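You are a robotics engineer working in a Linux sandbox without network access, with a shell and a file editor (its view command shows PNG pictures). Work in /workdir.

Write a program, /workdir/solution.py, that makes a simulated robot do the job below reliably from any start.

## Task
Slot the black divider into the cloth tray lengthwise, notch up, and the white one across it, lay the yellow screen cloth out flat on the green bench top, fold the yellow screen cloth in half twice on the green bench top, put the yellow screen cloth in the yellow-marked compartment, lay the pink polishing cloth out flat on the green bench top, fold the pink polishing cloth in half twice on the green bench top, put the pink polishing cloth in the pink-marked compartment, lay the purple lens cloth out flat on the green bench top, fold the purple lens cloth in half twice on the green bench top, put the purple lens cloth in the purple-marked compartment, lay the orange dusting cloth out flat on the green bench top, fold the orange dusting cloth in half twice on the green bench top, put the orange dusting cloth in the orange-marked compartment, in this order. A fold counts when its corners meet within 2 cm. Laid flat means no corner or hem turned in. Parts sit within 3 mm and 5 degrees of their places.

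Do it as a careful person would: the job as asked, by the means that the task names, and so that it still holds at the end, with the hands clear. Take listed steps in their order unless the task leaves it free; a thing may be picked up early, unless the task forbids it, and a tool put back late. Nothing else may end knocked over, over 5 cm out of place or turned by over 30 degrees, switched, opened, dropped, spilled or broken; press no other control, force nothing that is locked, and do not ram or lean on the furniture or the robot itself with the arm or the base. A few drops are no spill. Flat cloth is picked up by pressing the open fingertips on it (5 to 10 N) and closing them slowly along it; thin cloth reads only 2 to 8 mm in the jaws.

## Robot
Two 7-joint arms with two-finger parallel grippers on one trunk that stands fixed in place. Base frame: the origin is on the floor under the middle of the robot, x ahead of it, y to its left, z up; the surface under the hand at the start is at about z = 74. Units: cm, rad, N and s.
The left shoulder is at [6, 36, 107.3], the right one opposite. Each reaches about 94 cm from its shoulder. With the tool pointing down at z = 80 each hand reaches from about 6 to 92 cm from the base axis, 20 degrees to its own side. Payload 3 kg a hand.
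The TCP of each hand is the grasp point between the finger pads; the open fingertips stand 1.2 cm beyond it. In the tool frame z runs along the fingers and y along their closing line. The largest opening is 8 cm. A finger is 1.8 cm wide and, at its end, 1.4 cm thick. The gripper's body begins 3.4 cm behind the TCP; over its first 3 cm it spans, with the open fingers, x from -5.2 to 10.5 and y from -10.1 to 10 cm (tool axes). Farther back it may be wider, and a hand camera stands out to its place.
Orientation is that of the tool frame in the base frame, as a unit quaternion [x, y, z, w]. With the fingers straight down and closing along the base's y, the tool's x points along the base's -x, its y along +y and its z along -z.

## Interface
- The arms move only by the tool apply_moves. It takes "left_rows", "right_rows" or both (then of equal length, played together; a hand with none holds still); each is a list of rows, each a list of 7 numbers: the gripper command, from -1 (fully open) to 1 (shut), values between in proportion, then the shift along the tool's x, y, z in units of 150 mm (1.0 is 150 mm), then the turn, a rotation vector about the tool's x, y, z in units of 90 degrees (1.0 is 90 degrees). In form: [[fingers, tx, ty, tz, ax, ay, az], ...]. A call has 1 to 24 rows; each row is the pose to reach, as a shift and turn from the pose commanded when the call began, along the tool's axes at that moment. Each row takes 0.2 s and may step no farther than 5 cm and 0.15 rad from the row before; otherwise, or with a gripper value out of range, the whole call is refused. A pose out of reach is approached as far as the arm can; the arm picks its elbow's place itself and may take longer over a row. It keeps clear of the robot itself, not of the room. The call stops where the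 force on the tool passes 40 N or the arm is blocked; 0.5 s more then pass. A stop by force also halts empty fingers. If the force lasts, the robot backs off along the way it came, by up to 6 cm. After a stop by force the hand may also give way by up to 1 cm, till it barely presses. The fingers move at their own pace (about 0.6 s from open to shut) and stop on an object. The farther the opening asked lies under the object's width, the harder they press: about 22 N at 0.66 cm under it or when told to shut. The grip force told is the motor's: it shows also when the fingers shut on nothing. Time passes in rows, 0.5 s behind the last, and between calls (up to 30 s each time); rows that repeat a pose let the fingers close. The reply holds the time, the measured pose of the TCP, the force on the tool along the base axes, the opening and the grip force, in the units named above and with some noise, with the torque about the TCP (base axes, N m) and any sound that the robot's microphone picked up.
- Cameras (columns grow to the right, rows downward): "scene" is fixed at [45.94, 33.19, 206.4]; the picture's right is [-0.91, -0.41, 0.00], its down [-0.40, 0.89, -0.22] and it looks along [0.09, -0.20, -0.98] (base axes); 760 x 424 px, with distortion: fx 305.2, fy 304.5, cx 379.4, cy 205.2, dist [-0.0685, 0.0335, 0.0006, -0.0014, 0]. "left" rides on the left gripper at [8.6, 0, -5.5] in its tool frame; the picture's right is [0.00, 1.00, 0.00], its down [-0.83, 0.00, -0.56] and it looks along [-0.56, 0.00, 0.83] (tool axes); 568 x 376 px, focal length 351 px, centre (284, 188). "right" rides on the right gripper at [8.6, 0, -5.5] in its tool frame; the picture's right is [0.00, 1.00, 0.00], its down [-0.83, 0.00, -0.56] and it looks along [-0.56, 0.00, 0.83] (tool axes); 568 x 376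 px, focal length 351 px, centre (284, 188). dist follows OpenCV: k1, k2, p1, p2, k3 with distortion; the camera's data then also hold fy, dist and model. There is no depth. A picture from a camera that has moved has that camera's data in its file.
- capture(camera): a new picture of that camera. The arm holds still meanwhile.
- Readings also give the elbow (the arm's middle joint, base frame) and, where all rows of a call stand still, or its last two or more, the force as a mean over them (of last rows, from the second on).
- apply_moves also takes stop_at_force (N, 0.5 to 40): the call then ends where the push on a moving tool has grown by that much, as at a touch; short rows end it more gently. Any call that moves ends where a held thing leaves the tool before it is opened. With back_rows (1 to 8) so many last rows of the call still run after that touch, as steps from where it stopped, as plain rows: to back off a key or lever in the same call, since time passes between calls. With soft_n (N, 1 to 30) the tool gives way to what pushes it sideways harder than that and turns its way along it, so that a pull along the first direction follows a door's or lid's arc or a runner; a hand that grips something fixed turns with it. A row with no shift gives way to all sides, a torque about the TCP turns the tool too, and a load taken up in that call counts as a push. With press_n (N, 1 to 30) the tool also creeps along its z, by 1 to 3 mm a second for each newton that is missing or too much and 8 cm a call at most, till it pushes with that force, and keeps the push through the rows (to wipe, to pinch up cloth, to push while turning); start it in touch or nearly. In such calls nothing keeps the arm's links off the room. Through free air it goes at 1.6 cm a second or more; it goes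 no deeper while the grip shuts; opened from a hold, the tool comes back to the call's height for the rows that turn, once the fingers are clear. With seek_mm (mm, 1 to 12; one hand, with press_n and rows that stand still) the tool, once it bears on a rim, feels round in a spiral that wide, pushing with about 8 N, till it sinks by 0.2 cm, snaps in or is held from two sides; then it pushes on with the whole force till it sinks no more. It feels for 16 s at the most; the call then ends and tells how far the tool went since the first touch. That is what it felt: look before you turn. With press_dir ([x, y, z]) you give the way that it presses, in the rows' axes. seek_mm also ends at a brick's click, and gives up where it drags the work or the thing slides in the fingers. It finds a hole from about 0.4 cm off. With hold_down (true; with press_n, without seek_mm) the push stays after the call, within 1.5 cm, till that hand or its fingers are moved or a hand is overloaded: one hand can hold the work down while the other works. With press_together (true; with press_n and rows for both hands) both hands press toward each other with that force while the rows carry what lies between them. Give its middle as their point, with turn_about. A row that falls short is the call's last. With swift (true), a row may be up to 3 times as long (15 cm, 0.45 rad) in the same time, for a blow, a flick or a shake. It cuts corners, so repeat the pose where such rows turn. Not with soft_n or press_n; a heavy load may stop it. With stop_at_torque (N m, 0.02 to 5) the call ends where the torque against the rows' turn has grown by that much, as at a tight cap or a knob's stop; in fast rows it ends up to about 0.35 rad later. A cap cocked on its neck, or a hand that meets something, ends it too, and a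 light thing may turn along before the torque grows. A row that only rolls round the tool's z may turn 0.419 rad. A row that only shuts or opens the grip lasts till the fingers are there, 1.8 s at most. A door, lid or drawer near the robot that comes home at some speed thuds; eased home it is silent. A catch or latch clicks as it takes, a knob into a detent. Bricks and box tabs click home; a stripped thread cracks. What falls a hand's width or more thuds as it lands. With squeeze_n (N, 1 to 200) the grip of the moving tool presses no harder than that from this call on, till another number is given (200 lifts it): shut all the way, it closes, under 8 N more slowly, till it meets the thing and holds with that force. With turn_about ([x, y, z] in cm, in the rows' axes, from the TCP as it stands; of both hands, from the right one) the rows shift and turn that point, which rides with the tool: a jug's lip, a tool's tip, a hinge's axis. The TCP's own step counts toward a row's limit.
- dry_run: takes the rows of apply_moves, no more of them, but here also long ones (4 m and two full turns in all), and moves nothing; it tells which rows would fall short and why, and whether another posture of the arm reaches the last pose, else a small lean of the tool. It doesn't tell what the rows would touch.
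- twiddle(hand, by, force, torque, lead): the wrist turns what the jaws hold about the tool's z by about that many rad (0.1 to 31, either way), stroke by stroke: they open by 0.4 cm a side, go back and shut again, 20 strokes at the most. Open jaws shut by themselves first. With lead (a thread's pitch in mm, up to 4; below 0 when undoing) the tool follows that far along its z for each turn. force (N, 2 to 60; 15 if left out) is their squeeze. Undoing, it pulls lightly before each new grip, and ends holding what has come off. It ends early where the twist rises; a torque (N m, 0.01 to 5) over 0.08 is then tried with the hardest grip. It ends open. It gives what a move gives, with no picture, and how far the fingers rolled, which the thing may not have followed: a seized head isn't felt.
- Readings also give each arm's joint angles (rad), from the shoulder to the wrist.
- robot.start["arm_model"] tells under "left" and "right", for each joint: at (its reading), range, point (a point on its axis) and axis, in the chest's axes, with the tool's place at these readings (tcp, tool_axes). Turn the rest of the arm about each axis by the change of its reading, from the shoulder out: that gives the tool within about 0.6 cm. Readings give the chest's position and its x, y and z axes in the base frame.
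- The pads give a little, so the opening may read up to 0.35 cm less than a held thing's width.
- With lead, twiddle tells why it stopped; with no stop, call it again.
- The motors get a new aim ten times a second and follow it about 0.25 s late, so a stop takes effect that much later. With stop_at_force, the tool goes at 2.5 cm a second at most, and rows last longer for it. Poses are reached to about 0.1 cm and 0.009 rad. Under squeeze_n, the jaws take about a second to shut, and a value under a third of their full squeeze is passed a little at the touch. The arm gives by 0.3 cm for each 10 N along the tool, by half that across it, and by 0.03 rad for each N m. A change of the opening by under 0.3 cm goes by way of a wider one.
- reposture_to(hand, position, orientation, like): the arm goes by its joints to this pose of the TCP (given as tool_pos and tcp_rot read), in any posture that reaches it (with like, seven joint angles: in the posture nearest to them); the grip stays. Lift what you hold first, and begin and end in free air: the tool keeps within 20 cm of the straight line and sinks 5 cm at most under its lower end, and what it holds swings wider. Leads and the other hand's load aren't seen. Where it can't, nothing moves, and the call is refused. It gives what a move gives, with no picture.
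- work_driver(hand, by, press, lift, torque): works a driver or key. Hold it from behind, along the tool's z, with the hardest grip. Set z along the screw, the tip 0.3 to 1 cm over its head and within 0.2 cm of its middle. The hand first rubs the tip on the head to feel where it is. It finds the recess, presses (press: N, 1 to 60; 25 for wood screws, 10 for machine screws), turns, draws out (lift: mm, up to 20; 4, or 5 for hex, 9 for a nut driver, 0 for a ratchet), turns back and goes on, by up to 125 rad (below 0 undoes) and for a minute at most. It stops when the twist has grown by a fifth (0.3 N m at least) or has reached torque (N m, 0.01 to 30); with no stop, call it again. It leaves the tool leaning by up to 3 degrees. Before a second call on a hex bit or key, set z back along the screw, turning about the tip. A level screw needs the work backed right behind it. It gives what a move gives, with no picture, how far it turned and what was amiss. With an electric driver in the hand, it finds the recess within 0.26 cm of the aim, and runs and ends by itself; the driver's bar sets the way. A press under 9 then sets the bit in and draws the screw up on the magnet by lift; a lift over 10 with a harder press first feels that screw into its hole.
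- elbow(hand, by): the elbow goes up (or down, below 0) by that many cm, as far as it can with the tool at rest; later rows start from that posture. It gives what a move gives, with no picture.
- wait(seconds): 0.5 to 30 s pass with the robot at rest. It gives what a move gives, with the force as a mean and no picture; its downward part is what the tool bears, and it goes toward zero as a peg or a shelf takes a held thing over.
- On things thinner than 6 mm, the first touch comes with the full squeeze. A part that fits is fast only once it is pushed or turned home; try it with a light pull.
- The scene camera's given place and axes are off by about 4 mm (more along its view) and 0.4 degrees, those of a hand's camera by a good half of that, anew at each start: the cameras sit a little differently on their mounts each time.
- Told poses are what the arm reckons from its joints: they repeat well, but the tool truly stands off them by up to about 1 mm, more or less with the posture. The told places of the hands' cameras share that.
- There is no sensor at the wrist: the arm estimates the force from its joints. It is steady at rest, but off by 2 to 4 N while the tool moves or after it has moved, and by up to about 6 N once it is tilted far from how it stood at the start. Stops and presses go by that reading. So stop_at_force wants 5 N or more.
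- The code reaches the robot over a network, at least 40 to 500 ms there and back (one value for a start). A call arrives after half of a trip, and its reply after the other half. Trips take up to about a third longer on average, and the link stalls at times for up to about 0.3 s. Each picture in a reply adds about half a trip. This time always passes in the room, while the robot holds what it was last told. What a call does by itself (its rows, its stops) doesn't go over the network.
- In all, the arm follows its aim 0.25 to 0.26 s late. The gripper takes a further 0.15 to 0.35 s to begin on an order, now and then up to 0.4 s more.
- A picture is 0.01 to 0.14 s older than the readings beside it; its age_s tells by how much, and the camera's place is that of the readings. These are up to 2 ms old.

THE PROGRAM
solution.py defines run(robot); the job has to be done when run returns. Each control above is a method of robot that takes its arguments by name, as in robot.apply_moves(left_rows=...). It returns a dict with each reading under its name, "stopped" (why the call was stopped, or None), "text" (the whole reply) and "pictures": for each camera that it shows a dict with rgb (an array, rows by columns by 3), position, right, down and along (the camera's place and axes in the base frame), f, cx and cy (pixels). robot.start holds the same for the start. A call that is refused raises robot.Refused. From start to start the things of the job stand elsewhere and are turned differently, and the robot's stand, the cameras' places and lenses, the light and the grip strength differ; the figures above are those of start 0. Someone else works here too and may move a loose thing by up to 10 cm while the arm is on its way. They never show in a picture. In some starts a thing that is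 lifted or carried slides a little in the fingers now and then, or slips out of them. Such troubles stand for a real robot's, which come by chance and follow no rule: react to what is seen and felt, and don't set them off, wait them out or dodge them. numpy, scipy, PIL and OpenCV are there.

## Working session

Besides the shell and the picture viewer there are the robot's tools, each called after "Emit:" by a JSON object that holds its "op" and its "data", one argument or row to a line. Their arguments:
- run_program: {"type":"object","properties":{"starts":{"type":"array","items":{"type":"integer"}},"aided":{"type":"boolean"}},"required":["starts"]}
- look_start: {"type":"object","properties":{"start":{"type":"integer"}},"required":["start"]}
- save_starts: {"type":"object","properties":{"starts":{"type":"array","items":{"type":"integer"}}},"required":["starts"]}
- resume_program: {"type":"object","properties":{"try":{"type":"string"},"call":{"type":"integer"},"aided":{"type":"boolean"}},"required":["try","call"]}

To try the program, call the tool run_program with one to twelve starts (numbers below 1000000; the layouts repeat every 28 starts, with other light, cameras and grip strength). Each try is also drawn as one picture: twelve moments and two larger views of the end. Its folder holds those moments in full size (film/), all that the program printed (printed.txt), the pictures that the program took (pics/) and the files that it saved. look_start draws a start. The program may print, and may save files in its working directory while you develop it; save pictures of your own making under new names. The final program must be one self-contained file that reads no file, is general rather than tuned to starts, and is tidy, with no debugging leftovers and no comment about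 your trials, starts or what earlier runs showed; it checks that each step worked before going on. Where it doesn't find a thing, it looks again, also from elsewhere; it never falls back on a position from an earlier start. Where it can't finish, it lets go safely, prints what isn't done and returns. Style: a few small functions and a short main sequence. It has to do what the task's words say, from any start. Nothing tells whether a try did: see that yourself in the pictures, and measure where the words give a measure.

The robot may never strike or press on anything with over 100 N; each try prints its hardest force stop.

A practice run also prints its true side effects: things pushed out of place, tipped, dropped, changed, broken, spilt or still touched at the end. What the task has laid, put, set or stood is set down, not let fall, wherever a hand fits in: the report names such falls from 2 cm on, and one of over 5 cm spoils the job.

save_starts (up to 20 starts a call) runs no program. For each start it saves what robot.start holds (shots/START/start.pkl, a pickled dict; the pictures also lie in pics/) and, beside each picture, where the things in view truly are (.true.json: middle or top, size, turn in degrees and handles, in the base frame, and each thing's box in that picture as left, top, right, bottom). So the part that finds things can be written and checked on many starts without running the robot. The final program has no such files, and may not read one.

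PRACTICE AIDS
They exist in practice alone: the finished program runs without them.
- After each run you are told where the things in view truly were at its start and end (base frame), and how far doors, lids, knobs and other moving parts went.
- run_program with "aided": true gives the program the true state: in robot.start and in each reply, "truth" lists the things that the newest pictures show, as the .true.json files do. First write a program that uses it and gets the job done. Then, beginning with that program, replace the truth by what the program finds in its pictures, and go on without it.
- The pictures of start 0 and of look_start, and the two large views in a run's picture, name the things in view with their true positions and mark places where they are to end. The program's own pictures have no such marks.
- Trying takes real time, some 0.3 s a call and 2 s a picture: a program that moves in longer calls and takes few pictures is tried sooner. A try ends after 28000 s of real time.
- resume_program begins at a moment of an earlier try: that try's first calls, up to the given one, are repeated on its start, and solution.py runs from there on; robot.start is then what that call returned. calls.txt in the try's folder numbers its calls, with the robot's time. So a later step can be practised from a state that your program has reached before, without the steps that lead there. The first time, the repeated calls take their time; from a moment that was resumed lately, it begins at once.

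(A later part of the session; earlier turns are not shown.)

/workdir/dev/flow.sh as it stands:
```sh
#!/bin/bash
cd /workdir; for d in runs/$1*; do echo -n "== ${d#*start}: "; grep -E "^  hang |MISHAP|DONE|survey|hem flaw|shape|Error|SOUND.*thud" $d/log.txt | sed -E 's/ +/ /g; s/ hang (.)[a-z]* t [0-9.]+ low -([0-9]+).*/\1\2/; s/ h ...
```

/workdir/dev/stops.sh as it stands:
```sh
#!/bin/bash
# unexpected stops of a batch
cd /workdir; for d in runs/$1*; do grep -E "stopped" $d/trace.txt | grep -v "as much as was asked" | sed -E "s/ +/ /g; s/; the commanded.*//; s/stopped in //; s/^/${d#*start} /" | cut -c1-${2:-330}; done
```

Emit:
{"op": "run_program", "data": {
  "starts": [152,153,154,155,156,157,158,159,160,161,163,167],
  "aided": true
}}

```text
start 152: the program ran to its end; ended at 279 s after 125 calls; force stops 0; side effects: none; picture: runs/120_start152/film.png
truly, at the start (base frame, cm): black divider middle [68.8, -0.4, 76.5], turned -89.0 degrees; white divider middle [74.0, -0.3, 76.5], turned -89.0 degrees; yellow screen cloth middle [35.2, 27.4, 75.7], its own corners [[38.9, 26.5, 74.1], [34.3, 35.1, 74.1], [31.3, 21.8, 74.6], [36.6, 16.1, 74.2]], 22% lying open; green bench top top [63.0, 2.5, 74.0], turned 90.0 degrees; yellow-marked compartment top [36.3, -22.8, 74.4], turned -90.0 degrees; pink polishing cloth middle [37.8, 51.6, 75.8], its own corners [[39.9, 44.9, 74.1], [32.3, 53.0, 74.1], [33.4, 63.5, 74.1], [42.4, 48.2, 74.2]], 38% lying open; pink-marked compartment top [53.7, -22.8, 74.4], turned -90.0 degrees; purple lens cloth middle [63.2, 50.4, 75.3], its own corners [[65.5, 53.7, 74.1], [60.1, 61.3, 74.1], [49.9, 46.6, 74.1], [62.9, 42.6, 74.1]], 43% lying open; purple-marked compartment top [36.3, -39.2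, 74.4], turned -90.0 degrees; orange dusting cloth middle [66.4, 24.8, 75.4], its own corners [[63.5, 17.2, 74.4], [58.8, 23.2, 74.1], [59.0, 36.1, 74.6], [78.7, 28.7, 74.2]], 43% lying open; orange-marked compartment top [53.7, -39.2, 74.4], turned -90.0 degrees; cloth tray middle [45.0, -31.0, 76.0], turned -90.0 degrees; divider stand middle [71.4, -0.4, 75.0], turned -89.0 degrees
truly, at the end (base frame, cm): black divider middle [44.9, -30.9, 76.1], turned -180.0 degrees; white divider middle [44.9, -30.9, 76.1], turned -90.0 degrees; yellow screen cloth middle [46.6, 10.2, 74.7], its own corners [[52.4, -5.3, 74.1], [53.9, 6.5, 74.1], [41.3, 25.4, 74.1], [51.5, 17.1, 74.2]], 43% lying open; green bench top top [63.0, 2.5, 74.0], turned 90.0 degrees; yellow-marked compartment top [36.2, -22.8, 74.4], turned -90.0 degrees; pink polishing cloth middle [37.8, 51.6, 75.8], its own corners [[39.9, 44.9, 74.1], [32.3, 53.0, 74.1], [33.4, 63.5, 74.1], [42.4, 48.2, 74.2]], 38% lying open; pink-marked compartment top [53.6, -22.8, 74.4], turned -90.0 degrees; purple lens cloth middle [63.2, 50.4, 75.3], its own corners [[65.5, 53.7, 74.1], [60.1, 61.3, 74.1], [49.9, 46.6, 74.1], [62.9, 42.6, 74.1]], 43% lying open; purple-marked compartment top [36.2, -39.2, 74.4], turned -90.0 degrees; orange dusting cloth middle [80.6, 35.1, 75.8], its own corners [[76.5, 36.4, 74.1], [72.2, 30.0, 74.1], [80.3, 38.8, 74.4], [80.6, 36.0, 74.1]], 23% lying open; orange-marked compartment top [53.6, -39.2, 74.4], turned -90.0 degrees; black lead middle [56.9, -71.7, 74.3]; black test plug middle [68.4, -67.7, 74.5], turned -90.0 degrees; black test plug middle [68.4, -75.7, 74.5], turned -90.0 degrees; cloth tray middle [44.9, -31.0, 76.0], turned -90.0 degrees; red lead middle [56.9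, -87.7, 74.3]
Stopped because the cloth is not in the fingers. Not done: the yellow cloth

start 153: the program ran to its end; ended at 158 s after 73 calls; force stops 0; side effects: none; picture: runs/120_start153/film.png
truly, at the start (base frame, cm): black divider middle [67.4, -5.9, 76.5], turned -87.0 degrees; white divider middle [72.6, -5.6, 76.5], turned -87.0 degrees; yellow screen cloth middle [35.2, 27.4, 75.7], its own corners [[38.9, 26.5, 74.1], [34.3, 35.1, 74.1], [31.3, 21.8, 74.6], [36.6, 16.1, 74.2]], 22% lying open; green bench top top [63.0, 2.5, 74.0], turned 90.0 degrees; yellow-marked compartment top [36.3, -22.8, 74.4], turned -90.0 degrees; pink polishing cloth middle [37.9, 51.6, 75.8], its own corners [[39.9, 44.9, 74.1], [32.4, 53.0, 74.1], [33.5, 63.5, 74.1], [42.5, 48.2, 74.2]], 38% lying open; pink-marked compartment top [53.7, -22.8, 74.4], turned -90.0 degrees; purple lens cloth middle [60.4, 44.5, 75.6], its own corners [[63.0, 49.0, 74.1], [56.1, 53.8, 74.1], [46.1, 44.6, 74.7], [59.6, 39.3, 74.8]], 45% lying open; purple-marked compartment top [36.3, -39.2, 74.4], turned -90.0 degrees; orange dusting cloth middle [61.1, 22.0, 75.8], its own corners [[57.9, 16.3, 74.1], [53.5, 22.8, 74.1], [56.4, 34.0, 74.2], [73.3, 21.6, 74.1]], 38% lying open; orange-marked compartment top [53.7, -39.2, 74.4], turned -90.0 degrees; cloth tray middle [45.0, -31.0, 76.0], turned -90.0 degrees; divider stand middle [70.0, -5.8, 75.0], turned -87.0 degrees
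truly, at the end (base frame, cm): black divider middle [45.1, -31.0, 76.1], turned 180.0 degrees; white divider middle [72.8, -5.7, 76.5], turned -87.0 degrees; yellow screen cloth middle [35.2, 27.4, 75.7], its own corners [[38.9, 26.5, 74.1], [34.3, 35.1, 74.1], [31.3, 21.8, 74.6], [36.6, 16.1, 74.2]], 22% lying open; green bench top top [63.0, 2.5, 74.0], turned 90.0 degrees; yellow-marked compartment top [36.4, -22.8, 74.4], turned -90.0 degrees; pink polishing cloth middle [37.9, 51.6, 75.8], its own corners [[39.9, 44.9, 74.1], [32.4, 53.0, 74.1], [33.5, 63.5, 74.1], [42.5, 48.2, 74.2]], 38% lying open; pink-marked compartment top [53.8, -22.8, 74.4], turned -90.0 degrees; purple lens cloth middle [60.4, 44.5, 75.6], its own corners [[63.0, 49.0, 74.1], [56.1, 53.8, 74.1], [46.1, 44.6, 74.7], [59.6, 39.3, 74.8]], 45% lying open; purple-marked compartment top [36.4, -39.2, 74.4], turned -90.0 degrees; orange dusting cloth middle [81.2, 33.6, 76.2], its own corners [[77.9, 31.1, 74.1], [73.6, 35.9, 74.1], [78.5, 38.2, 74.1], [85.9, 30.4, 74.1]], 18% lying open; orange-marked compartment top [53.8, -39.2, 74.4], turned -90.0 degrees; black lead middle [56.9, -71.7, 74.3]; black test plug middle [68.4, -67.7, 74.5], turned -90.0 degrees; black test plug middle [68.4, -75.8, 74.5], turned -90.0 degrees; cloth tray middle [45.1, -31.0, 76.0], turned -90.0 degrees; red lead middle [56.9, -87.7, 74.3]
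Stopped because the divider is not in the fingers. Not done: the white divider, the yellow cloth

start 154: the program ran to its end; ended at 220 s after 103 calls; force stops 0; side effects: none; picture: runs/120_start154/film.png
truly, at the start (base frame, cm): black divider middle [69.3, 8.2, 76.5], turned -101.0 degrees; white divider middle [74.4, 7.2, 76.5], turned -101.0 degrees; yellow screen cloth middle [35.2, 32.4, 75.7], its own corners [[38.9, 31.5, 74.1], [34.3, 40.1, 74.1], [31.3, 26.8, 74.6], [36.6, 21.1, 74.2]], 22% lying open; green bench top top [63.0, 7.5, 74.0], turned 90.0 degrees; yellow-marked compartment top [36.3, -17.8, 74.4], turned -90.0 degrees; pink polishing cloth middle [37.8, 56.6, 75.8], its own corners [[39.9, 49.9, 74.1], [32.3, 58.0, 74.1], [33.4, 68.5, 74.1], [42.4, 53.2, 74.2]], 38% lying open; pink-marked compartment top [53.7, -17.8, 74.4], turned -90.0 degrees; purple lens cloth middle [55.8, 50.3, 75.9], its own corners [[57.0, 53.7, 74.1], [51.0, 59.1, 74.1], [52.3, 55.2, 75.9], [54.9, 42.7, 74.1]], 31% lying open; purple-marked compartment top [36.3, -34.2, 74.4], turned -90.0 degrees; orange dusting cloth middle [66.0, 30.5, 75.5], its own corners [[63.2, 23.3, 74.1], [57.9, 29.6, 74.1], [59.1, 41.0, 74.5], [77.7, 33.1, 74.2]], 40% lying open; orange-marked compartment top [53.7, -34.2, 74.4], turned -90.0 degrees; cloth tray middle [45.0, -26.0, 76.0], turned -90.0 degrees; divider stand middle [71.9, 7.7, 75.0], turned -101.0 degrees
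truly, at the end (base frame, cm): black divider middle [45.1, -26.0, 76.1], turned 0.0 degrees; white divider middle [45.1, -26.0, 76.1], turned -90.0 degrees; yellow screen cloth middle [35.3, 32.0, 75.3], its own corners [[38.9, 31.6, 74.1], [34.3, 40.1, 74.1], [30.5, 25.3, 74.4], [35.9, 20.6, 74.2]], 22% lying open; green bench top top [63.0, 7.5, 74.0], turned 90.0 degrees; yellow-marked compartment top [36.3, -17.8, 74.4], turned -90.0 degrees; pink polishing cloth middle [37.8, 56.6, 75.8], its own corners [[39.9, 49.9, 74.1], [32.3, 58.0, 74.1], [33.4, 68.5, 74.1], [42.4, 53.2, 74.2]], 38% lying open; pink-marked compartment top [53.7, -17.8, 74.4], turned -90.0 degrees; purple lens cloth middle [55.8, 50.3, 75.9], its own corners [[57.0, 53.7, 74.1], [51.0, 59.1, 74.1], [52.3, 55.2, 75.9], [54.9, 42.7, 74.1]], 31% lying open; purple-marked compartment top [36.4, -34.2, 74.4], turned -90.0 degrees; orange dusting cloth middle [81.1, 40.2, 75.9], its own corners [[77.3, 37.8, 75.6], [73.1, 37.5, 74.1], [78.7, 36.4, 74.2], [88.3, 40.0, 74.1]], 20% lying open; orange-marked compartment top [53.8, -34.2, 74.4], turned -90.0 degrees; black lead middle [56.9, -66.7, 74.3]; black test plug middle [68.4, -62.7, 74.5], turned -90.0 degrees; black test plug middle [68.4, -70.7, 74.5], turned -90.0 degrees; red lead middle [56.9, -82.7, 74.3]; red test plug middle [68.4, -78.7, 74.5], turned -90.0 degrees
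Stopped because the cloth is not in the fingers. Not done: the yellow cloth

start 155: the program ran to its end; ended at 726 s after 318 calls; force stops 0; side effects: none; picture: runs/120_start155/film.png
truly, at the start (base frame, cm): black divider middle [69.1, 6.1, 76.5], turned -99.0 degrees; white divider middle [74.2, 5.2, 76.5], turned -99.0 degrees; yellow screen cloth middle [35.2, 32.4, 75.7], its own corners [[38.9, 31.5, 74.1], [34.3, 40.1, 74.1], [31.3, 26.8, 74.6], [36.6, 21.1, 74.2]], 22% lying open; green bench top top [63.0, 7.5, 74.0], turned 90.0 degrees; yellow-marked compartment top [36.3, -17.8, 74.4], turned -90.0 degrees; pink polishing cloth middle [37.8, 56.6, 75.8], its own corners [[39.9, 49.9, 74.1], [32.3, 58.0, 74.1], [33.4, 68.5, 74.1], [42.4, 53.2, 74.2]], 38% lying open; pink-marked compartment top [53.7, -17.8, 74.4], turned -90.0 degrees; purple lens cloth middle [61.7, 57.4, 75.5], its own corners [[63.1, 62.0, 74.1], [58.1, 66.2, 74.1], [49.4, 61.2, 75.6], [59.7, 52.2, 74.6]], 40% lying open; purple-marked compartment top [36.3, -34.2, 74.4], turned -90.0 degrees; orange dusting cloth middle [64.6, 32.9, 75.8], its own corners [[62.9, 26.4, 74.1], [56.6, 32.9, 74.1], [56.9, 42.5, 74.2], [76.5, 36.6, 74.1]], 40% lying open; orange-marked compartment top [53.7, -34.2, 74.4], turned -90.0 degrees; cloth tray middle [45.0, -26.0, 76.0], turned -90.0 degrees; divider stand middle [71.7, 5.6, 75.0], turned -99.0 degrees
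truly, at the end (base frame, cm): black divider middle [44.8, -26.0, 76.1], turned 0.0 degrees; white divider middle [44.7, -26.1, 76.1], turned -90.0 degrees; yellow screen cloth middle [45.7, 13.0, 75.1], its own corners [[46.7, 8.3, 75.8], [53.0, -0.2, 74.1], [52.9, 19.5, 75.9], [39.5, 27.9, 74.1]], 47% lying open; green bench top top [63.0, 7.5, 74.0], turned 90.0 degrees; yellow-marked compartment top [36.1, -17.8, 74.4], turned -90.0 degrees; pink polishing cloth middle [37.8, 56.6, 75.8], its own corners [[39.9, 49.9, 74.1], [32.3, 58.0, 74.1], [33.4, 68.5, 74.1], [42.4, 53.2, 74.2]], 38% lying open; pink-marked compartment top [53.5, -17.9, 74.4], turned -90.0 degrees; purple lens cloth middle [61.7, 57.4, 75.5], its own corners [[63.1, 62.0, 74.1], [58.1, 66.2, 74.1], [49.4, 61.2, 75.6], [59.7, 52.2, 74.6]], 40% lying open; purple-marked compartment top [36.1, -34.2, 74.4], turned -90.0 degrees; orange dusting cloth middle [81.9, 39.1, 75.9], its own corners [[79.6, 37.6, 74.1], [73.8, 38.8, 74.1], [79.1, 41.1, 74.1], [87.7, 36.1, 74.3]], 22% lying open; orange-marked compartment top [53.5, -34.3, 74.4], turned -90.0 degrees; black lead middle [56.9, -66.7, 74.3]; black test plug middle [68.4, -62.7, 74.5], turned -90.0 degrees; black test plug middle [68.4, -70.7, 74.5], turned -90.0 degrees; red lead middle [56.9, -82.7, 74.3]; red test plug middle [68.4, -78.7, 74.5], turned -90.0 degrees
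Stopped because the cloth does not lie flat. Not done: the yellow cloth

start 156: the program ran to its end; ended at 672 s after 262 calls; force stops 0; side effects: none; picture: runs/120_start156/film.png
truly, at the start (base frame, cm): black divider middle [69.1, -14.9, 76.5], turned -101.0 degrees; white divider middle [74.2, -15.8, 76.5], turned -101.0 degrees; yellow screen cloth middle [35.2, 17.4, 75.7], its own corners [[38.9, 16.5, 74.1], [34.3, 25.1, 74.1], [31.3, 11.8, 74.6], [36.6, 6.1, 74.2]], 22% lying open; green bench top top [63.0, -7.5, 74.0], turned 90.0 degrees; yellow-marked compartment top [36.3, -32.8, 74.4], turned -90.0 degrees; pink polishing cloth middle [37.8, 41.6, 75.8], its own corners [[39.9, 34.9, 74.1], [32.4, 43.0, 74.1], [33.5, 53.5, 74.1], [42.5, 38.2, 74.2]], 38% lying open; pink-marked compartment top [53.7, -32.8, 74.4], turned -90.0 degrees; purple lens cloth middle [55.6, 33.9, 75.7], its own corners [[57.7, 36.4, 74.1], [49.7, 42.3, 74.1], [43.3, 33.8, 75.8], [56.0, 25.4, 74.1]], 40% lying open; purple-marked compartment top [36.3, -49.2, 74.4], turned -90.0 degrees; orange dusting cloth middle [61.0, 9.1, 75.7], its own corners [[57.3, 2.8, 74.2], [53.6, 11.3, 74.1], [57.6, 21.2, 74.3], [73.2, 8.3, 74.1]], 39% lying open; orange-marked compartment top [53.7, -49.2, 74.4], turned -90.0 degrees; cloth tray middle [45.0, -41.0, 76.0], turned -90.0 degrees
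truly, at the end (base frame, cm): black divider middle [44.8, -41.1, 76.1], turned 180.0 degrees; white divider middle [44.8, -41.1, 76.1], turned -90.0 degrees; yellow screen cloth middle [35.3, -48.3, 75.0], its own corners [[39.8, -42.7, 74.5], [40.3, -45.9, 74.5], [41.5, -41.6, 74.7], [39.7, -45.4, 74.5]], 29% lying open; green bench top top [63.0, -7.5, 74.0], turned 90.0 degrees; yellow-marked compartment top [36.1, -32.9, 74.4], turned -90.0 degrees; pink polishing cloth middle [37.8, 41.6, 75.8], its own corners [[39.9, 34.9, 74.1], [32.4, 43.0, 74.1], [33.5, 53.5, 74.1], [42.5, 38.2, 74.2]], 38% lying open; pink-marked compartment top [53.5, -32.9, 74.4], turned -90.0 degrees; purple lens cloth middle [55.6, 33.9, 75.7], its own corners [[57.7, 36.4, 74.1], [49.7, 42.3, 74.1], [43.3, 33.8, 75.8], [56.0, 25.4, 74.1]], 40% lying open; purple-marked compartment top [36.1, -49.3, 74.4], turned -90.0 degrees; orange dusting cloth middle [81.4, 24.5, 76.6], its own corners [[78.5, 19.9, 74.1], [72.7, 25.4, 74.1], [79.6, 30.8, 74.2], [87.2, 24.4, 74.1]], 23% lying open; orange-marked compartment top [53.5, -49.3, 74.4], turned -90.0 degrees; cloth tray middle [44.8, -41.1, 76.0], turned -90.0 degrees; black lead middle [56.9, -81.7, 74.3]; black test plug middle [68.4, -77.7, 74.5], turned -90.0 degrees

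start 157: the program ran to its end; ended at 558 s after 227 calls; force stops 0; side effects: none; picture: runs/120_start157/film.png
truly, at the start (base frame, cm): black divider middle [68.6, -7.5, 76.5], turned -95.0 degrees; white divider middle [73.8, -8.0, 76.5], turned -95.0 degrees; yellow screen cloth middle [35.2, 27.4, 75.7], its own corners [[38.9, 26.5, 74.1], [34.3, 35.1, 74.1], [31.3, 21.8, 74.6], [36.6, 16.1, 74.2]], 22% lying open; green bench top top [63.0, 2.5, 74.0], turned 90.0 degrees; yellow-marked compartment top [36.3, -22.8, 74.4], turned -90.0 degrees; pink polishing cloth middle [37.8, 51.6, 75.8], its own corners [[39.9, 44.9, 74.1], [32.3, 53.0, 74.1], [33.4, 63.5, 74.1], [42.4, 48.2, 74.2]], 38% lying open; pink-marked compartment top [53.7, -22.8, 74.4], turned -90.0 degrees; purple lens cloth middle [60.6, 54.3, 75.7], its own corners [[62.8, 56.2, 74.1], [56.8, 64.9, 75.6], [55.6, 56.0, 76.1], [62.6, 47.1, 74.1]], 36% lying open; purple-marked compartment top [36.3, -39.2, 74.4], turned -90.0 degrees; orange dusting cloth middle [63.6, 23.3, 75.4], its own corners [[61.2, 16.2, 74.3], [57.1, 21.6, 74.1], [53.0, 31.2, 74.2], [75.2, 29.0, 74.1]], 42% lying open; orange-marked compartment top [53.7, -39.2, 74.4], turned -90.0 degrees; cloth tray middle [45.0, -31.0, 76.0], turned -90.0 degrees; black test plug middle [68.4, -67.7, 74.5], turned -90.0 degrees; divider stand middle [71.2, -7.8, 75.0], turned -95.0 degrees
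truly, at the end (base frame, cm): black divider middle [45.0, -31.0, 76.1], turned 180.0 degrees; white divider middle [45.0, -31.0, 76.1], turned -90.0 degrees; yellow screen cloth middle [54.2, -21.4, 75.2], its own corners [[58.8, -17.7, 74.5], [61.0, -16.5, 74.8], [57.6, -17.0, 74.5], [57.3, -16.2, 74.6]], 27% lying open; green bench top top [63.0, 2.5, 74.0], turned 90.0 degrees; yellow-marked compartment top [36.3, -22.8, 74.4], turned -90.0 degrees; pink polishing cloth middle [37.8, 51.6, 75.8], its own corners [[39.9, 44.9, 74.1], [32.3, 53.0, 74.1], [33.4, 63.5, 74.1], [42.4, 48.2, 74.2]], 38% lying open; pink-marked compartment top [53.7, -22.9, 74.4], turned -90.0 degrees; purple lens cloth middle [60.6, 54.3, 75.7], its own corners [[62.8, 56.2, 74.1], [56.8, 64.9, 75.6], [55.6, 56.0, 76.1], [62.6, 47.1, 74.1]], 36% lying open; purple-marked compartment top [36.3, -39.2, 74.4], turned -90.0 degrees; orange dusting cloth middle [81.0, 34.9, 76.0], its own corners [[77.7, 30.9, 74.1], [74.2, 33.9, 74.1], [76.0, 34.7, 74.1], [86.7, 36.7, 74.1]], 21% lying open; orange-marked compartment top [53.7, -39.3, 74.4], turned -90.0 degrees; black lead middle [56.9, -71.7, 74.3]; black test plug middle [68.4, -67.7, 74.5], turned -90.0 degrees; black test plug middle [68.4, -75.7, 74.5], turned -90.0 degrees; cloth tray middle [45.0, -31.0, 76.0], turned -90.0 degrees; red lead middle [56.9, -87.7, 74.3]

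start 158: the program ran to its end; ended at 610 s after 231 calls; force stops 0; side effects: none; picture: runs/120_start158/film.png
truly, at the start (base frame, cm): black divider middle [69.1, 0.1, 76.5], turned -89.0 degrees; white divider middle [74.3, 0.2, 76.5], turned -89.0 degrees; yellow screen cloth middle [35.2, 27.4, 75.7], its own corners [[38.9, 26.5, 74.1], [34.3, 35.1, 74.1], [31.3, 21.8, 74.6], [36.6, 16.1, 74.2]], 22% lying open; green bench top top [63.0, 2.5, 74.0], turned 90.0 degrees; yellow-marked compartment top [36.3, -22.8, 74.4], turned -90.0 degrees; pink polishing cloth middle [37.9, 51.6, 75.8], its own corners [[39.9, 44.9, 74.1], [32.4, 53.0, 74.1], [33.5, 63.5, 74.1], [42.5, 48.2, 74.2]], 38% lying open; pink-marked compartment top [53.7, -22.8, 74.4], turned -90.0 degrees; purple lens cloth middle [60.5, 42.5, 75.6], its own corners [[61.5, 46.1, 74.1], [56.7, 52.4, 74.1], [48.1, 43.2, 76.4], [60.0, 34.2, 74.1]], 40% lying open; purple-marked compartment top [36.3, -39.2, 74.4], turned -90.0 degrees; orange dusting cloth middle [61.2, 21.3, 75.8], its own corners [[58.0, 14.6, 74.1], [53.6, 20.3, 74.1], [51.2, 26.7, 74.4], [70.6, 29.2, 74.1]], 36% lying open; orange-marked compartment top [53.7, -39.2, 74.4], turned -90.0 degrees; cloth tray middle [45.0, -31.0, 76.0], turned -90.0 degrees; divider stand middle [71.7, 0.1, 75.0], turned -89.0 degrees
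truly, at the end (base frame, cm): black divider middle [44.9, -30.9, 76.1], turned -180.0 degrees; white divider middle [44.9, -31.0, 76.1], turned -90.0 degrees; yellow screen cloth middle [53.8, -38.0, 74.9], its own corners [[60.0, -33.0, 74.5], [58.1, -32.5, 74.5], [58.2, -33.5, 74.5], [59.1, -31.2, 77.0]], 29% lying open; green bench top top [63.0, 2.5, 74.0], turned 90.0 degrees; yellow-marked compartment top [36.2, -22.7, 74.4], turned -90.0 degrees; pink polishing cloth middle [37.9, 51.6, 75.8], its own corners [[39.9, 44.9, 74.1], [32.4, 53.0, 74.1], [33.5, 63.5, 74.1], [42.5, 48.2, 74.2]], 38% lying open; pink-marked compartment top [53.6, -22.7, 74.4], turned -90.0 degrees; purple lens cloth middle [60.5, 42.5, 75.6], its own corners [[61.5, 46.1, 74.1], [56.7, 52.4, 74.1], [48.1, 43.2, 76.4], [60.0, 34.2, 74.1]], 40% lying open; purple-marked compartment top [36.3, -39.1, 74.4], turned -90.0 degrees; orange dusting cloth middle [81.1, 33.1, 76.2], its own corners [[75.8, 32.5, 74.4], [72.4, 34.6, 74.1], [75.6, 34.7, 74.1], [88.8, 35.5, 74.3]], 24% lying open; orange-marked compartment top [53.7, -39.1, 74.4], turned -90.0 degrees; black lead middle [56.9, -71.7, 74.3]; black test plug middle [68.4, -67.7, 74.5], turned -90.0 degrees; black test plug middle [68.4, -75.8, 74.5], turned -90.0 degrees; cloth tray middle [44.9, -30.9, 76.0], turned -90.0 degrees; red lead middle [56.9, -87.7, 74.3]

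start 159: the program ran to its end; ended at 619 s after 229 calls; force stops 1, the hardest at 40 N; side effects: none; picture: runs/120_start159/film.png
truly, at the start (base frame, cm): black divider middle [68.6, -3.6, 76.5], turned -93.0 degrees; white divider middle [73.8, -3.9, 76.5], turned -93.0 degrees; yellow screen cloth middle [35.2, 27.4, 75.7], its own corners [[38.9, 26.5, 74.1], [34.3, 35.1, 74.1], [31.3, 21.8, 74.6], [36.6, 16.1, 74.2]], 22% lying open; green bench top top [63.0, 2.5, 74.0], turned 90.0 degrees; yellow-marked compartment top [36.3, -22.8, 74.4], turned -90.0 degrees; pink polishing cloth middle [37.8, 51.6, 75.8], its own corners [[39.9, 44.9, 74.1], [32.3, 53.0, 74.1], [33.4, 63.5, 74.1], [42.4, 48.2, 74.2]], 38% lying open; pink-marked compartment top [53.7, -22.8, 74.4], turned -90.0 degrees; purple lens cloth middle [62.4, 44.0, 75.4], its own corners [[65.2, 47.1, 74.1], [59.4, 55.2, 74.1], [48.5, 43.3, 75.0], [60.9, 37.1, 74.1]], 44% lying open; purple-marked compartment top [36.3, -39.2, 74.4], turned -90.0 degrees; orange dusting cloth middle [60.2, 23.6, 75.6], its own corners [[55.0, 17.9, 74.2], [52.4, 25.4, 74.1], [58.6, 36.2, 74.6], [72.7, 22.1, 74.1]], 39% lying open; orange-marked compartment top [53.7, -39.2, 74.4], turned -90.0 degrees; cloth tray middle [45.0, -31.0, 76.0], turned -90.0 degrees; divider stand middle [71.2, -3.8, 75.0], turned -93.0 degrees
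truly, at the end (base frame, cm): black divider middle [44.7, -31.0, 76.1], turned 180.0 degrees; white divider middle [44.7, -31.0, 76.1], turned -90.0 degrees; yellow screen cloth middle [52.2, -39.5, 75.2], its own corners [[53.9, -33.7, 75.2], [57.5, -34.5, 74.5], [57.4, -33.5, 74.6], [58.2, -35.1, 74.7]], 27% lying open; green bench top top [63.0, 2.5, 74.0], turned 90.0 degrees; yellow-marked compartment top [36.0, -22.8, 74.4], turned -90.0 degrees; pink polishing cloth middle [37.8, 51.6, 75.8], its own corners [[39.9, 44.9, 74.1], [32.3, 53.0, 74.1], [33.4, 63.5, 74.1], [42.4, 48.2, 74.2]], 38% lying open; pink-marked compartment top [53.4, -22.8, 74.4], turned -90.0 degrees; purple lens cloth middle [72.5, 33.7, 75.4], its own corners [[68.1, 28.2, 74.8], [58.9, 35.9, 74.1], [78.9, 26.2, 74.1], [85.9, 41.8, 75.1]], 40% lying open; purple-marked compartment top [36.0, -39.2, 74.4], turned -90.0 degrees; orange dusting cloth middle [82.4, 32.1, 76.3], its own corners [[77.6, 31.8, 74.8], [72.5, 34.1, 77.0], [81.6, 37.4, 74.4], [87.8, 33.1, 74.2]], 26% lying open; orange-marked compartment top [53.4, -39.2, 74.4], turned -90.0 degrees; black lead middle [56.9, -71.7, 74.3]; black test plug middle [68.4, -67.7, 74.5], turned -90.0 degrees; black test plug middle [68.4, -75.7, 74.5], turned -90.0 degrees; cloth tray middle [44.7, -31.0, 76.0], turned -90.0 degrees; red lead middle [56.9, -87.7, 74.3]

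start 160: the program ran to its end; ended at 736 s after 332 calls; force stops 0; side effects: none; picture: runs/120_start160/film.png
truly, at the start (base frame, cm): black divider middle [68.3, -5.8, 76.5], turned -88.0 degrees; white divider middle [73.5, -5.6, 76.5], turned -88.0 degrees; yellow screen cloth middle [35.2, 27.4, 75.7], its own corners [[38.9, 26.5, 74.1], [34.3, 35.1, 74.1], [31.3, 21.8, 74.6], [36.6, 16.1, 74.2]], 22% lying open; green bench top top [63.0, 2.5, 74.0], turned 90.0 degrees; yellow-marked compartment top [36.3, -22.8, 74.4], turned -90.0 degrees; pink polishing cloth middle [37.9, 51.6, 75.8], its own corners [[39.9, 44.9, 74.1], [32.4, 53.0, 74.1], [33.5, 63.5, 74.1], [42.5, 48.2, 74.2]], 38% lying open; pink-marked compartment top [53.7, -22.8, 74.4], turned -90.0 degrees; purple lens cloth middle [58.3, 43.6, 75.5], its own corners [[59.6, 48.2, 74.1], [54.5, 51.8, 74.1], [45.8, 46.8, 74.1], [57.8, 39.6, 74.1]], 41% lying open; purple-marked compartment top [36.3, -39.2, 74.4], turned -90.0 degrees; orange dusting cloth middle [66.6, 27.0, 75.7], its own corners [[62.4, 20.4, 75.1], [58.0, 27.2, 74.4], [68.0, 28.0, 77.7], [77.3, 22.5, 74.1]], 31% lying open; orange-marked compartment top [53.7, -39.2, 74.4], turned -90.0 degrees; cloth tray middle [45.0, -31.0, 76.0], turned -90.0 degrees; divider stand middle [70.9, -5.7, 75.0], turned -88.0 degrees
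truly, at the end (base frame, cm): black divider middle [45.0, -31.0, 76.1], turned -180.0 degrees; white divider middle [45.0, -31.0, 76.1], turned -90.0 degrees; yellow screen cloth middle [35.9, -22.6, 74.9], its own corners [[41.0, -17.0, 74.5], [40.6, -17.0, 75.2], [43.4, -17.8, 74.5], [41.0, -16.2, 74.9]], 28% lying open; green bench top top [63.0, 2.5, 74.0], turned 90.0 degrees; yellow-marked compartment top [36.3, -22.8, 74.4], turned -90.0 degrees; pink polishing cloth middle [37.9, 51.6, 75.8], its own corners [[39.9, 44.9, 74.1], [32.4, 53.0, 74.1], [33.5, 63.5, 74.1], [42.5, 48.2, 74.2]], 38% lying open; pink-marked compartment top [53.7, -22.8, 74.4], turned -90.0 degrees; purple lens cloth middle [58.3, 43.6, 75.5], its own corners [[59.6, 48.2, 74.1], [54.5, 51.8, 74.1], [45.8, 46.8, 74.1], [57.8, 39.6, 74.1]], 41% lying open; purple-marked compartment top [36.3, -39.2, 74.4], turned -90.0 degrees; orange dusting cloth middle [83.1, 33.5, 76.1], its own corners [[80.1, 27.4, 74.5], [72.3, 33.6, 74.1], [84.1, 38.5, 74.1], [91.1, 26.0, 74.2]], 29% lying open; orange-marked compartment top [53.7, -39.2, 74.4], turned -90.0 degrees; black lead middle [56.9, -71.7, 74.3]; black test plug middle [68.4, -67.7, 74.5], turned -90.0 degrees; black test plug middle [68.4, -75.8, 74.5], turned -90.0 degrees; cloth tray middle [45.0, -31.0, 76.0], turned -90.0 degrees; red lead middle [56.9, -87.7, 74.3]

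start 161: the program ran to its end; ended at 151 s after 74 calls; force stops 0; side effects: none; picture: runs/120_start161/film.png
truly, at the start (base frame, cm): black divider middle [67.5, -21.2, 76.5], turned -92.0 degrees; white divider middle [72.7, -21.4, 76.5], turned -92.0 degrees; yellow screen cloth middle [35.2, 17.4, 75.7], its own corners [[38.9, 16.5, 74.1], [34.3, 25.1, 74.1], [31.3, 11.8, 74.6], [36.6, 6.1, 74.2]], 22% lying open; green bench top top [63.0, -7.5, 74.0], turned 90.0 degrees; yellow-marked compartment top [36.3, -32.8, 74.4], turned -90.0 degrees; pink polishing cloth middle [37.9, 41.6, 75.8], its own corners [[39.9, 34.9, 74.1], [32.4, 43.0, 74.1], [33.5, 53.5, 74.1], [42.5, 38.2, 74.2]], 38% lying open; pink-marked compartment top [53.7, -32.8, 74.4], turned -90.0 degrees; purple lens cloth middle [63.7, 37.2, 76.0], its own corners [[64.4, 38.8, 74.1], [58.5, 43.7, 74.1], [51.8, 38.5, 74.1], [64.2, 27.9, 74.1]], 34% lying open; orange dusting cloth middle [61.6, 10.1, 75.9], its own corners [[57.0, 5.0, 74.7], [52.6, 10.5, 74.1], [58.8, 12.4, 75.7], [74.0, 10.5, 74.1]], 36% lying open; orange-marked compartment top [53.7, -49.2, 74.4], turned -90.0 degrees; cloth tray middle [45.0, -41.0, 76.0], turned -90.0 degrees; divider stand middle [70.1, -21.3, 75.0], turned -92.0 degrees
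truly, at the end (base frame, cm): black divider middle [44.7, -41.0, 76.1], turned 180.0 degrees; white divider middle [72.7, -21.4, 76.5], turned -92.0 degrees; yellow screen cloth middle [35.2, 17.4, 75.7], its own corners [[38.9, 16.5, 74.1], [34.3, 25.1, 74.1], [31.3, 11.8, 74.6], [36.6, 6.1, 74.2]], 22% lying open; green bench top top [63.0, -7.5, 74.0], turned 90.0 degrees; yellow-marked compartment top [36.2, -32.7, 74.4], turned -90.0 degrees; pink polishing cloth middle [37.9, 41.6, 75.8], its own corners [[39.9, 34.9, 74.1], [32.4, 43.0, 74.1], [33.5, 53.5, 74.1], [42.5, 38.2, 74.2]], 38% lying open; pink-marked compartment top [53.6, -32.8, 74.4], turned -90.0 degrees; purple lens cloth middle [63.7, 37.2, 76.0], its own corners [[64.4, 38.8, 74.1], [58.5, 43.7, 74.1], [51.8, 38.5, 74.1], [64.2, 27.9, 74.1]], 34% lying open; purple-marked compartment top [36.1, -49.1, 74.4], turned -90.0 degrees; orange dusting cloth middle [81.7, 24.9, 76.3], its own corners [[75.2, 23.5, 74.2], [74.4, 26.2, 74.1], [76.2, 25.1, 74.1], [88.0, 23.7, 74.1]], 22% lying open; orange-marked compartment top [53.5, -49.2, 74.4], turned -90.0 degrees; cloth tray middle [44.8, -41.0, 76.0], turned -90.0 degrees; black lead middle [56.9, -81.7, 74.3]; black test plug middle [68.4, -77.7, 74.5], turned -90.0 degrees
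Stopped because the divider is not in the fingers. Not done: the white divider, the yellow cloth

start 163: the program ran to its end; ended at 587 s after 238 calls; force stops 1, the hardest at 40 N; side effects: none; picture: runs/120_start163/film.png
truly, at the start (base frame, cm): black divider middle [68.6, 13.0, 76.5], turned -96.0 degrees; white divider middle [73.8, 12.4, 76.5], turned -96.0 degrees; yellow screen cloth middle [35.2, 37.4, 75.7], its own corners [[38.9, 36.5, 74.1], [34.3, 45.1, 74.1], [31.3, 31.8, 74.6], [36.6, 26.1, 74.2]], 22% lying open; green bench top top [63.0, 12.5, 74.0], turned 90.0 degrees; yellow-marked compartment top [36.3, -12.8, 74.4], turned -90.0 degrees; pink polishing cloth middle [37.8, 61.6, 75.8], its own corners [[39.9, 54.9, 74.1], [32.3, 63.0, 74.1], [33.4, 73.5, 74.1], [42.4, 58.2, 74.2]], 38% lying open; pink-marked compartment top [53.7, -12.8, 74.4], turned -90.0 degrees; purple lens cloth middle [63.0, 55.3, 75.4], its own corners [[65.5, 59.5, 74.1], [59.5, 64.7, 74.1], [49.8, 58.2, 76.4], [61.7, 48.3, 74.1]], 42% lying open; purple-marked compartment top [36.3, -29.2, 74.4], turned -90.0 degrees; orange dusting cloth middle [63.7, 31.3, 75.9], its own corners [[62.0, 25.9, 74.2], [56.3, 33.0, 74.1], [56.8, 41.5, 75.8], [75.5, 33.8, 74.2]], 38% lying open; orange-marked compartment top [53.7, -29.2, 74.4], turned -90.0 degrees; cloth tray middle [45.0, -21.0, 76.0], turned -90.0 degrees; divider stand middle [71.2, 12.7, 75.0], turned -96.0 degrees
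truly, at the end (base frame, cm): black divider middle [45.0, -20.8, 76.1], turned 0.0 degrees; white divider middle [44.9, -20.9, 76.1], turned -90.0 degrees; yellow screen cloth middle [46.0, 16.2, 74.3], its own corners [[34.7, 3.9, 74.6], [35.1, 29.1, 74.6], [59.1, 27.3, 74.2], [54.9, 2.6, 74.1]], 90% lying open; green bench top top [63.0, 12.5, 74.0], turned 90.0 degrees; yellow-marked compartment top [36.3, -12.7, 74.4], turned -90.0 degrees; pink polishing cloth middle [37.8, 61.6, 75.8], its own corners [[39.9, 54.9, 74.1], [32.3, 63.0, 74.1], [33.4, 73.5, 74.1], [42.4, 58.2, 74.2]], 38% lying open; pink-marked compartment top [53.7, -12.7, 74.4], turned -90.0 degrees; purple lens cloth middle [63.0, 55.3, 75.4], its own corners [[65.5, 59.5, 74.1], [59.5, 64.7, 74.1], [49.8, 58.2, 76.4], [61.7, 48.3, 74.1]], 42% lying open; purple-marked compartment top [36.3, -29.1, 74.4], turned -90.0 degrees; orange dusting cloth middle [82.0, 42.9, 76.2], its own corners [[82.0, 42.8, 74.1], [74.5, 46.4, 74.1], [74.5, 44.0, 74.2], [86.6, 45.4, 74.1]], 23% lying open; orange-marked compartment top [53.7, -29.1, 74.4], turned -90.0 degrees; black lead middle [56.9, -61.7, 74.3]; red lead middle [56.9, -77.7, 74.3]; black test plug middle [68.4, -57.7, 74.5], turned -90.0 degrees; black test plug middle [68.4, -65.7, 74.5], turned -90.0 degrees; red test plug middle [68.4, -73.7, 74.5], turned -90.0 degrees
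Stopped because the cloth is not in the fingers. Not done: the yellow cloth

start 167: the program ran to its end; ended at 589 s after 242 calls; force stops 1, the hardest at 40 N; side effects: none; picture: runs/120_start167/film.png
truly, at the start (base frame, cm): black divider middle [67.5, 4.0, 76.5], turned -91.0 degrees; white divider middle [72.6, 3.9, 76.5], turned -91.0 degrees; yellow screen cloth middle [35.2, 37.4, 75.7], its own corners [[38.9, 36.5, 74.1], [34.3, 45.1, 74.1], [31.3, 31.8, 74.6], [36.6, 26.1, 74.2]], 22% lying open; green bench top top [63.0, 12.5, 74.0], turned 90.0 degrees; yellow-marked compartment top [36.3, -12.8, 74.4], turned -90.0 degrees; pink polishing cloth middle [37.8, 61.6, 75.8], its own corners [[39.9, 54.9, 74.1], [32.3, 63.0, 74.1], [33.4, 73.5, 74.1], [42.4, 58.2, 74.2]], 38% lying open; pink-marked compartment top [53.7, -12.8, 74.4], turned -90.0 degrees; purple lens cloth middle [64.7, 57.0, 75.8], its own corners [[66.8, 60.0, 74.1], [62.8, 66.6, 74.3], [52.3, 60.8, 74.7], [62.9, 50.3, 74.1]], 34% lying open; purple-marked compartment top [36.3, -29.2, 74.4], turned -90.0 degrees; orange dusting cloth middle [62.4, 39.1, 75.7], its own corners [[58.1, 32.6, 74.2], [55.2, 39.8, 74.2], [63.8, 39.4, 77.3], [74.0, 38.4, 74.1]], 31% lying open; orange-marked compartment top [53.7, -29.2, 74.4], turned -90.0 degrees; cloth tray middle [45.0, -21.0, 76.0], turned -90.0 degrees; divider stand middle [70.1, 3.9, 75.0], turned -91.0 degrees
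truly, at the end (base frame, cm): black divider middle [45.0, -21.0, 76.1], turned 0.0 degrees; white divider middle [45.0, -21.0, 76.1], turned -90.0 degrees; yellow screen cloth middle [53.2, -12.5, 75.1], its own corners [[61.0, -8.3, 74.5], [58.4, -7.9, 74.6], [58.8, -8.1, 74.5], [58.9, -6.0, 75.4]], 28% lying open; green bench top top [63.0, 12.5, 74.0], turned 90.0 degrees; yellow-marked compartment top [36.3, -12.8, 74.4], turned -90.0 degrees; pink polishing cloth middle [37.8, 61.6, 75.8], its own corners [[39.9, 54.9, 74.1], [32.3, 63.0, 74.1], [33.4, 73.5, 74.1], [42.4, 58.2, 74.2]], 38% lying open; pink-marked compartment top [53.7, -12.8, 74.4], turned -90.0 degrees; purple lens cloth middle [64.7, 57.0, 75.8], its own corners [[66.8, 60.0, 74.1], [62.8, 66.6, 74.3], [52.2, 60.6, 74.6], [62.9, 50.3, 74.1]], 34% lying open; purple-marked compartment top [36.3, -29.2, 74.4], turned -90.0 degrees; orange dusting cloth middle [82.0, 46.3, 76.2], its own corners [[77.3, 41.7, 75.2], [74.7, 46.5, 74.1], [80.0, 48.8, 74.1], [92.6, 45.9, 74.1]], 23% lying open; orange-marked compartment top [53.7, -29.2, 74.4], turned -90.0 degrees; black lead middle [56.9, -61.7, 74.3]; red lead middle [56.9, -77.7, 74.3]; black test plug middle [68.4, -57.7, 74.5], turned -90.0 degrees; black test plug middle [68.4, -65.7, 74.5], turned -90.0 degrees; red test plug middle [68.4, -73.7, 74.5], turned -90.0 degrees
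Stopped because the cloth does not lie folded in its compartment. Not done: the yellow cloth
```

```bash
cd /workdir; bash dev/flow.sh 120 | sed -E 's/ +/ /g; s/DONE //g; s/ d3[0-9.]+//g'; bash dev/stops.sh 120 | cut -c1-200
```

```text
== 152: black 106.5 white 147.3 h16.8 l27 l29 lay@251 a236 h7.2 MISHAP 271.2 the cloth is not in the fingers 
== 153: black 128.2 MISHAP 151.6 the divider is not in the fingers 
== 154: black 147.9 white 193.3 h16.8 MISHAP 214.4 the cloth is not in the fingers 
== 155: black 154.2 white 194.3 h16.5 l30 lay@267 a232 h5.3 l23 l23 l23 l23 r29 lay@457 a286 d24.4 h7.2 lay@497 a406 d24.4 h8.9 lay@531 a372 d24.3 h9.2 l20 l21 r28 l32 lay@684 a270 h6.5 lay@719 a279 MISHAP 719.1 the cloth does not lie flat 
== 156: black 144.4 white 191.1 h16.9 l15 r28 r28 l31 lay@373 a295 h5.2 lay@418 a615 lay@464 a623 b0.17r0.29 f1@517 a318 d25.6 b0.30r0.36 f2@578 a163 f2@600 a166 b1.25r0.99 f2@609 a166 in@668 a165 d4.5 b0.82r0.77 yellow 668.4 
== 157: black 119.0 white 162.4 h17.0 l25 r32 lay@273 a338 h5.6 lay@314 a609 lay@356 a620 b0.12r0.33 f1@411 a320 d26. b0.49r0.46 f2@470 a165 d4.1 f2@491 a166 d4.1 b1.05r0.80 f2@501 a166 d4.1 in@554 a165 b1.48r1.23 yellow 554.5 
== 158: black 131.6 white 184.0 h16.4 l30 lay@273 a281 h7.5 lay@319 a495 h1.2 lay@376 a624 lay@418 a634 b0.12r0.37 f1@465 a313 d25.5 b0.49r0.37 f2@525 a160 f2@544 a163 d2.8 b1.08r0.84 f2@552 a164 d2.8 in@606 a176 b1.20r1.09 yellow 606.4 
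== 159: black 140.8 white 190.0 h16.3 l25 r32 lay@318 a404 h5.8 lay@377 a633 lay@422 a642 b0.22r0.44 f1@472 a318 d25.4 b0.28r0.19 f2@531 a165 f2@549 a164 b1.31r0.90 f2@558 a164 in@614 a155 d4.5 b1.22r1.11 yellow 614.2 
== 160: black 104.0 white 146.8 h16.5 l29 l29 lay@241 a283 h10.8 l27 l27 r30 lay@356 a294 d28.1 h7.5 lay@394 a347 d24.2 h11.9 l20 r35 lay@496 a416 h2.2 lay@534 a590 lay@575 a611 b0.20r0.44 f1@619 a312 d25.1 b0.53r0.43 f2@666 a163 f2@679 a165 b1.38r1.03 f2@686 a166 in@733 a164 b1.28r0.84 yellow 733.7 
== 161: black 126.4 MISHAP 146.1 the divider is not in the fingers 
== 163: black 115.4 white 158.7 h16.7 l24 r32 lay@256 a280 h6.6 lay@295 a604 lay@346 a621 b1.32r0.93 h4.8 lay@383 a581 lay@429 a578 b0.17r0.28 h1.1 lay@467 a539 h1.4 lay@516 a609 lay@556 a621 b0.36r0.29 MISHAP 578.8 the cloth is not in the fingers 
== 167: black 121.5 white 171.4 h16.7 l23 r26 l31 lay@310 a293 h4.4 lay@351 a600 lay@399 a620 b0.46r0.40 f1@445 a293 d25.9 b0.87r1.13 f2@505 a162 f2@522 a169 b1.12r0.87 f2@530 a168 in@582 a163 b1.57r1.29 MISHAP 582.0 the cloth does not lie folded in its compartment 
153 146.1 r [72.96 -7.86 83.97 92.76 -0.07 0.41 0. ] F[ 0.6 -0.7 0. ] q[ 0.1 0.88 0.39 1.41 -0.37 0.93 -1.03] {} row 4 (right hand): the held thing left the tool
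153 147.2 r [72.96 -7.87 83.96 92.59 0.01 0.49 0. ] F[ 0.7 -0.8 0.1] q[ 0.1 0.88 0.39 1.41 -0.37 0.93 -1.03] {} row 1 (right hand): the held thing left the tool
156 408.4 l [ 35.45 11.43 75.77 -90.32 3.08 0.01 0. ] F[ 0.1 -0.6 0.2] q[ 0.58 0.35 0.12 2.74 0.1 0.02 -1. ] r [ 35.66 -11.16 76. 90.01 3.08 -0.49 0.17] F[0. 1.4 4.5] q[ 0.6 0.35 0.1 2.73 0.1 0.02 -0.
158 206.3 l [37.03 20.35 75.81 0.12 0.34 -0.34 0.7 ] F[ 0.2 -0.8 1.7] q[ 0.35 0.32 0.02 2.81 -0.4 0. 0.76] {} row 14 (left hand): the held thing left the tool
158 363.7 l [ 35.5 19.39 75.76 -89.67 3.08 -0.17 0. ] F[-0.5 -1.1 0. ] q[ 0.33 0.31 0.17 2.86 0.11 -0.05 -1.18] r [35.57 -5.03 76. 89.85 3.16 -0.4 0.17] F[ 2.7 -0.7 2.2] q[ 0.64 0.4 0.12 2.61 -0.13 0.
160 256.3 l [48.06 7.35 75.55 0.11 0.11 -0.23 0.4 ] F[1.1 0.8 0.4] q[ 0.65 0.52 -0.04 2.32 0.07 0.29 0.55] {} row 15 (left hand): the held thing left the tool
161 143.2 r [ 72.65 -23.58 83.99 88.06 -0. 0.16 0. ] F[ 0.3 -0.9 0.7] q[-0.13 0.73 0.36 1.68 -0.33 0.81 -1.16] {} row 1 (right hand): the held thing left the tool
163 357.9 l [ 56.04 27.82 75.66 -86.43 0.01 5.51 1.58] F[-0.8 -1. 0. ] q[ 0.27 0.52 -0.08 2.38 0.11 0.15 -1.42] r [57.24 6.72 75.61 93.41 0.01 -5.19 1.67] F[-1.5 -1. 1. ] q[ 0.63 0.81 0.07 1.75 -0.21 
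163 479.2 l [ 53.09 29.25 75.61 -87.65 -0.06 5.19 1.71] F[-2.8 -1.4 4. ] q[ 0.01 0.48 0.07 2.47 -0.38 0.12 -1.08] r [53.81 6.05 75.63 92.03 0.15 -5.27 1.61] F[-0.6 -1.6 -0.7] q[ 0.67 0.74 0.06 1.89 -0
163 574.5 l [ 46.2 22.66 75.47 -93.97 2.75 0.1 0. ] F[-1.6 -1.5 -0.7] q[ 0.07 0.42 0.18 2.6 -0.21 0.12 -1.2 ] r [45.18 6.04 75.47 86.34 3.23 0.27 0.25] F[-1.4 -1.1 -0.3] q[ 0.67 0.64 0.13 2.11 -0.11 0
167 411.5 l [ 45.76 23.47 75.39 -90.81 2.75 0.02 3.23] F[1.5 0.7 2.6] q[ 0.14 0.41 0.13 2.62 -0.05 0.11 -1.28] r [45.44 6.78 75.46 88.78 3.32 -0.05 3.2 ] F[-2. 1.5 2.7] q[ 0.69 0.65 0.12 2.09 -0.09 0.
```

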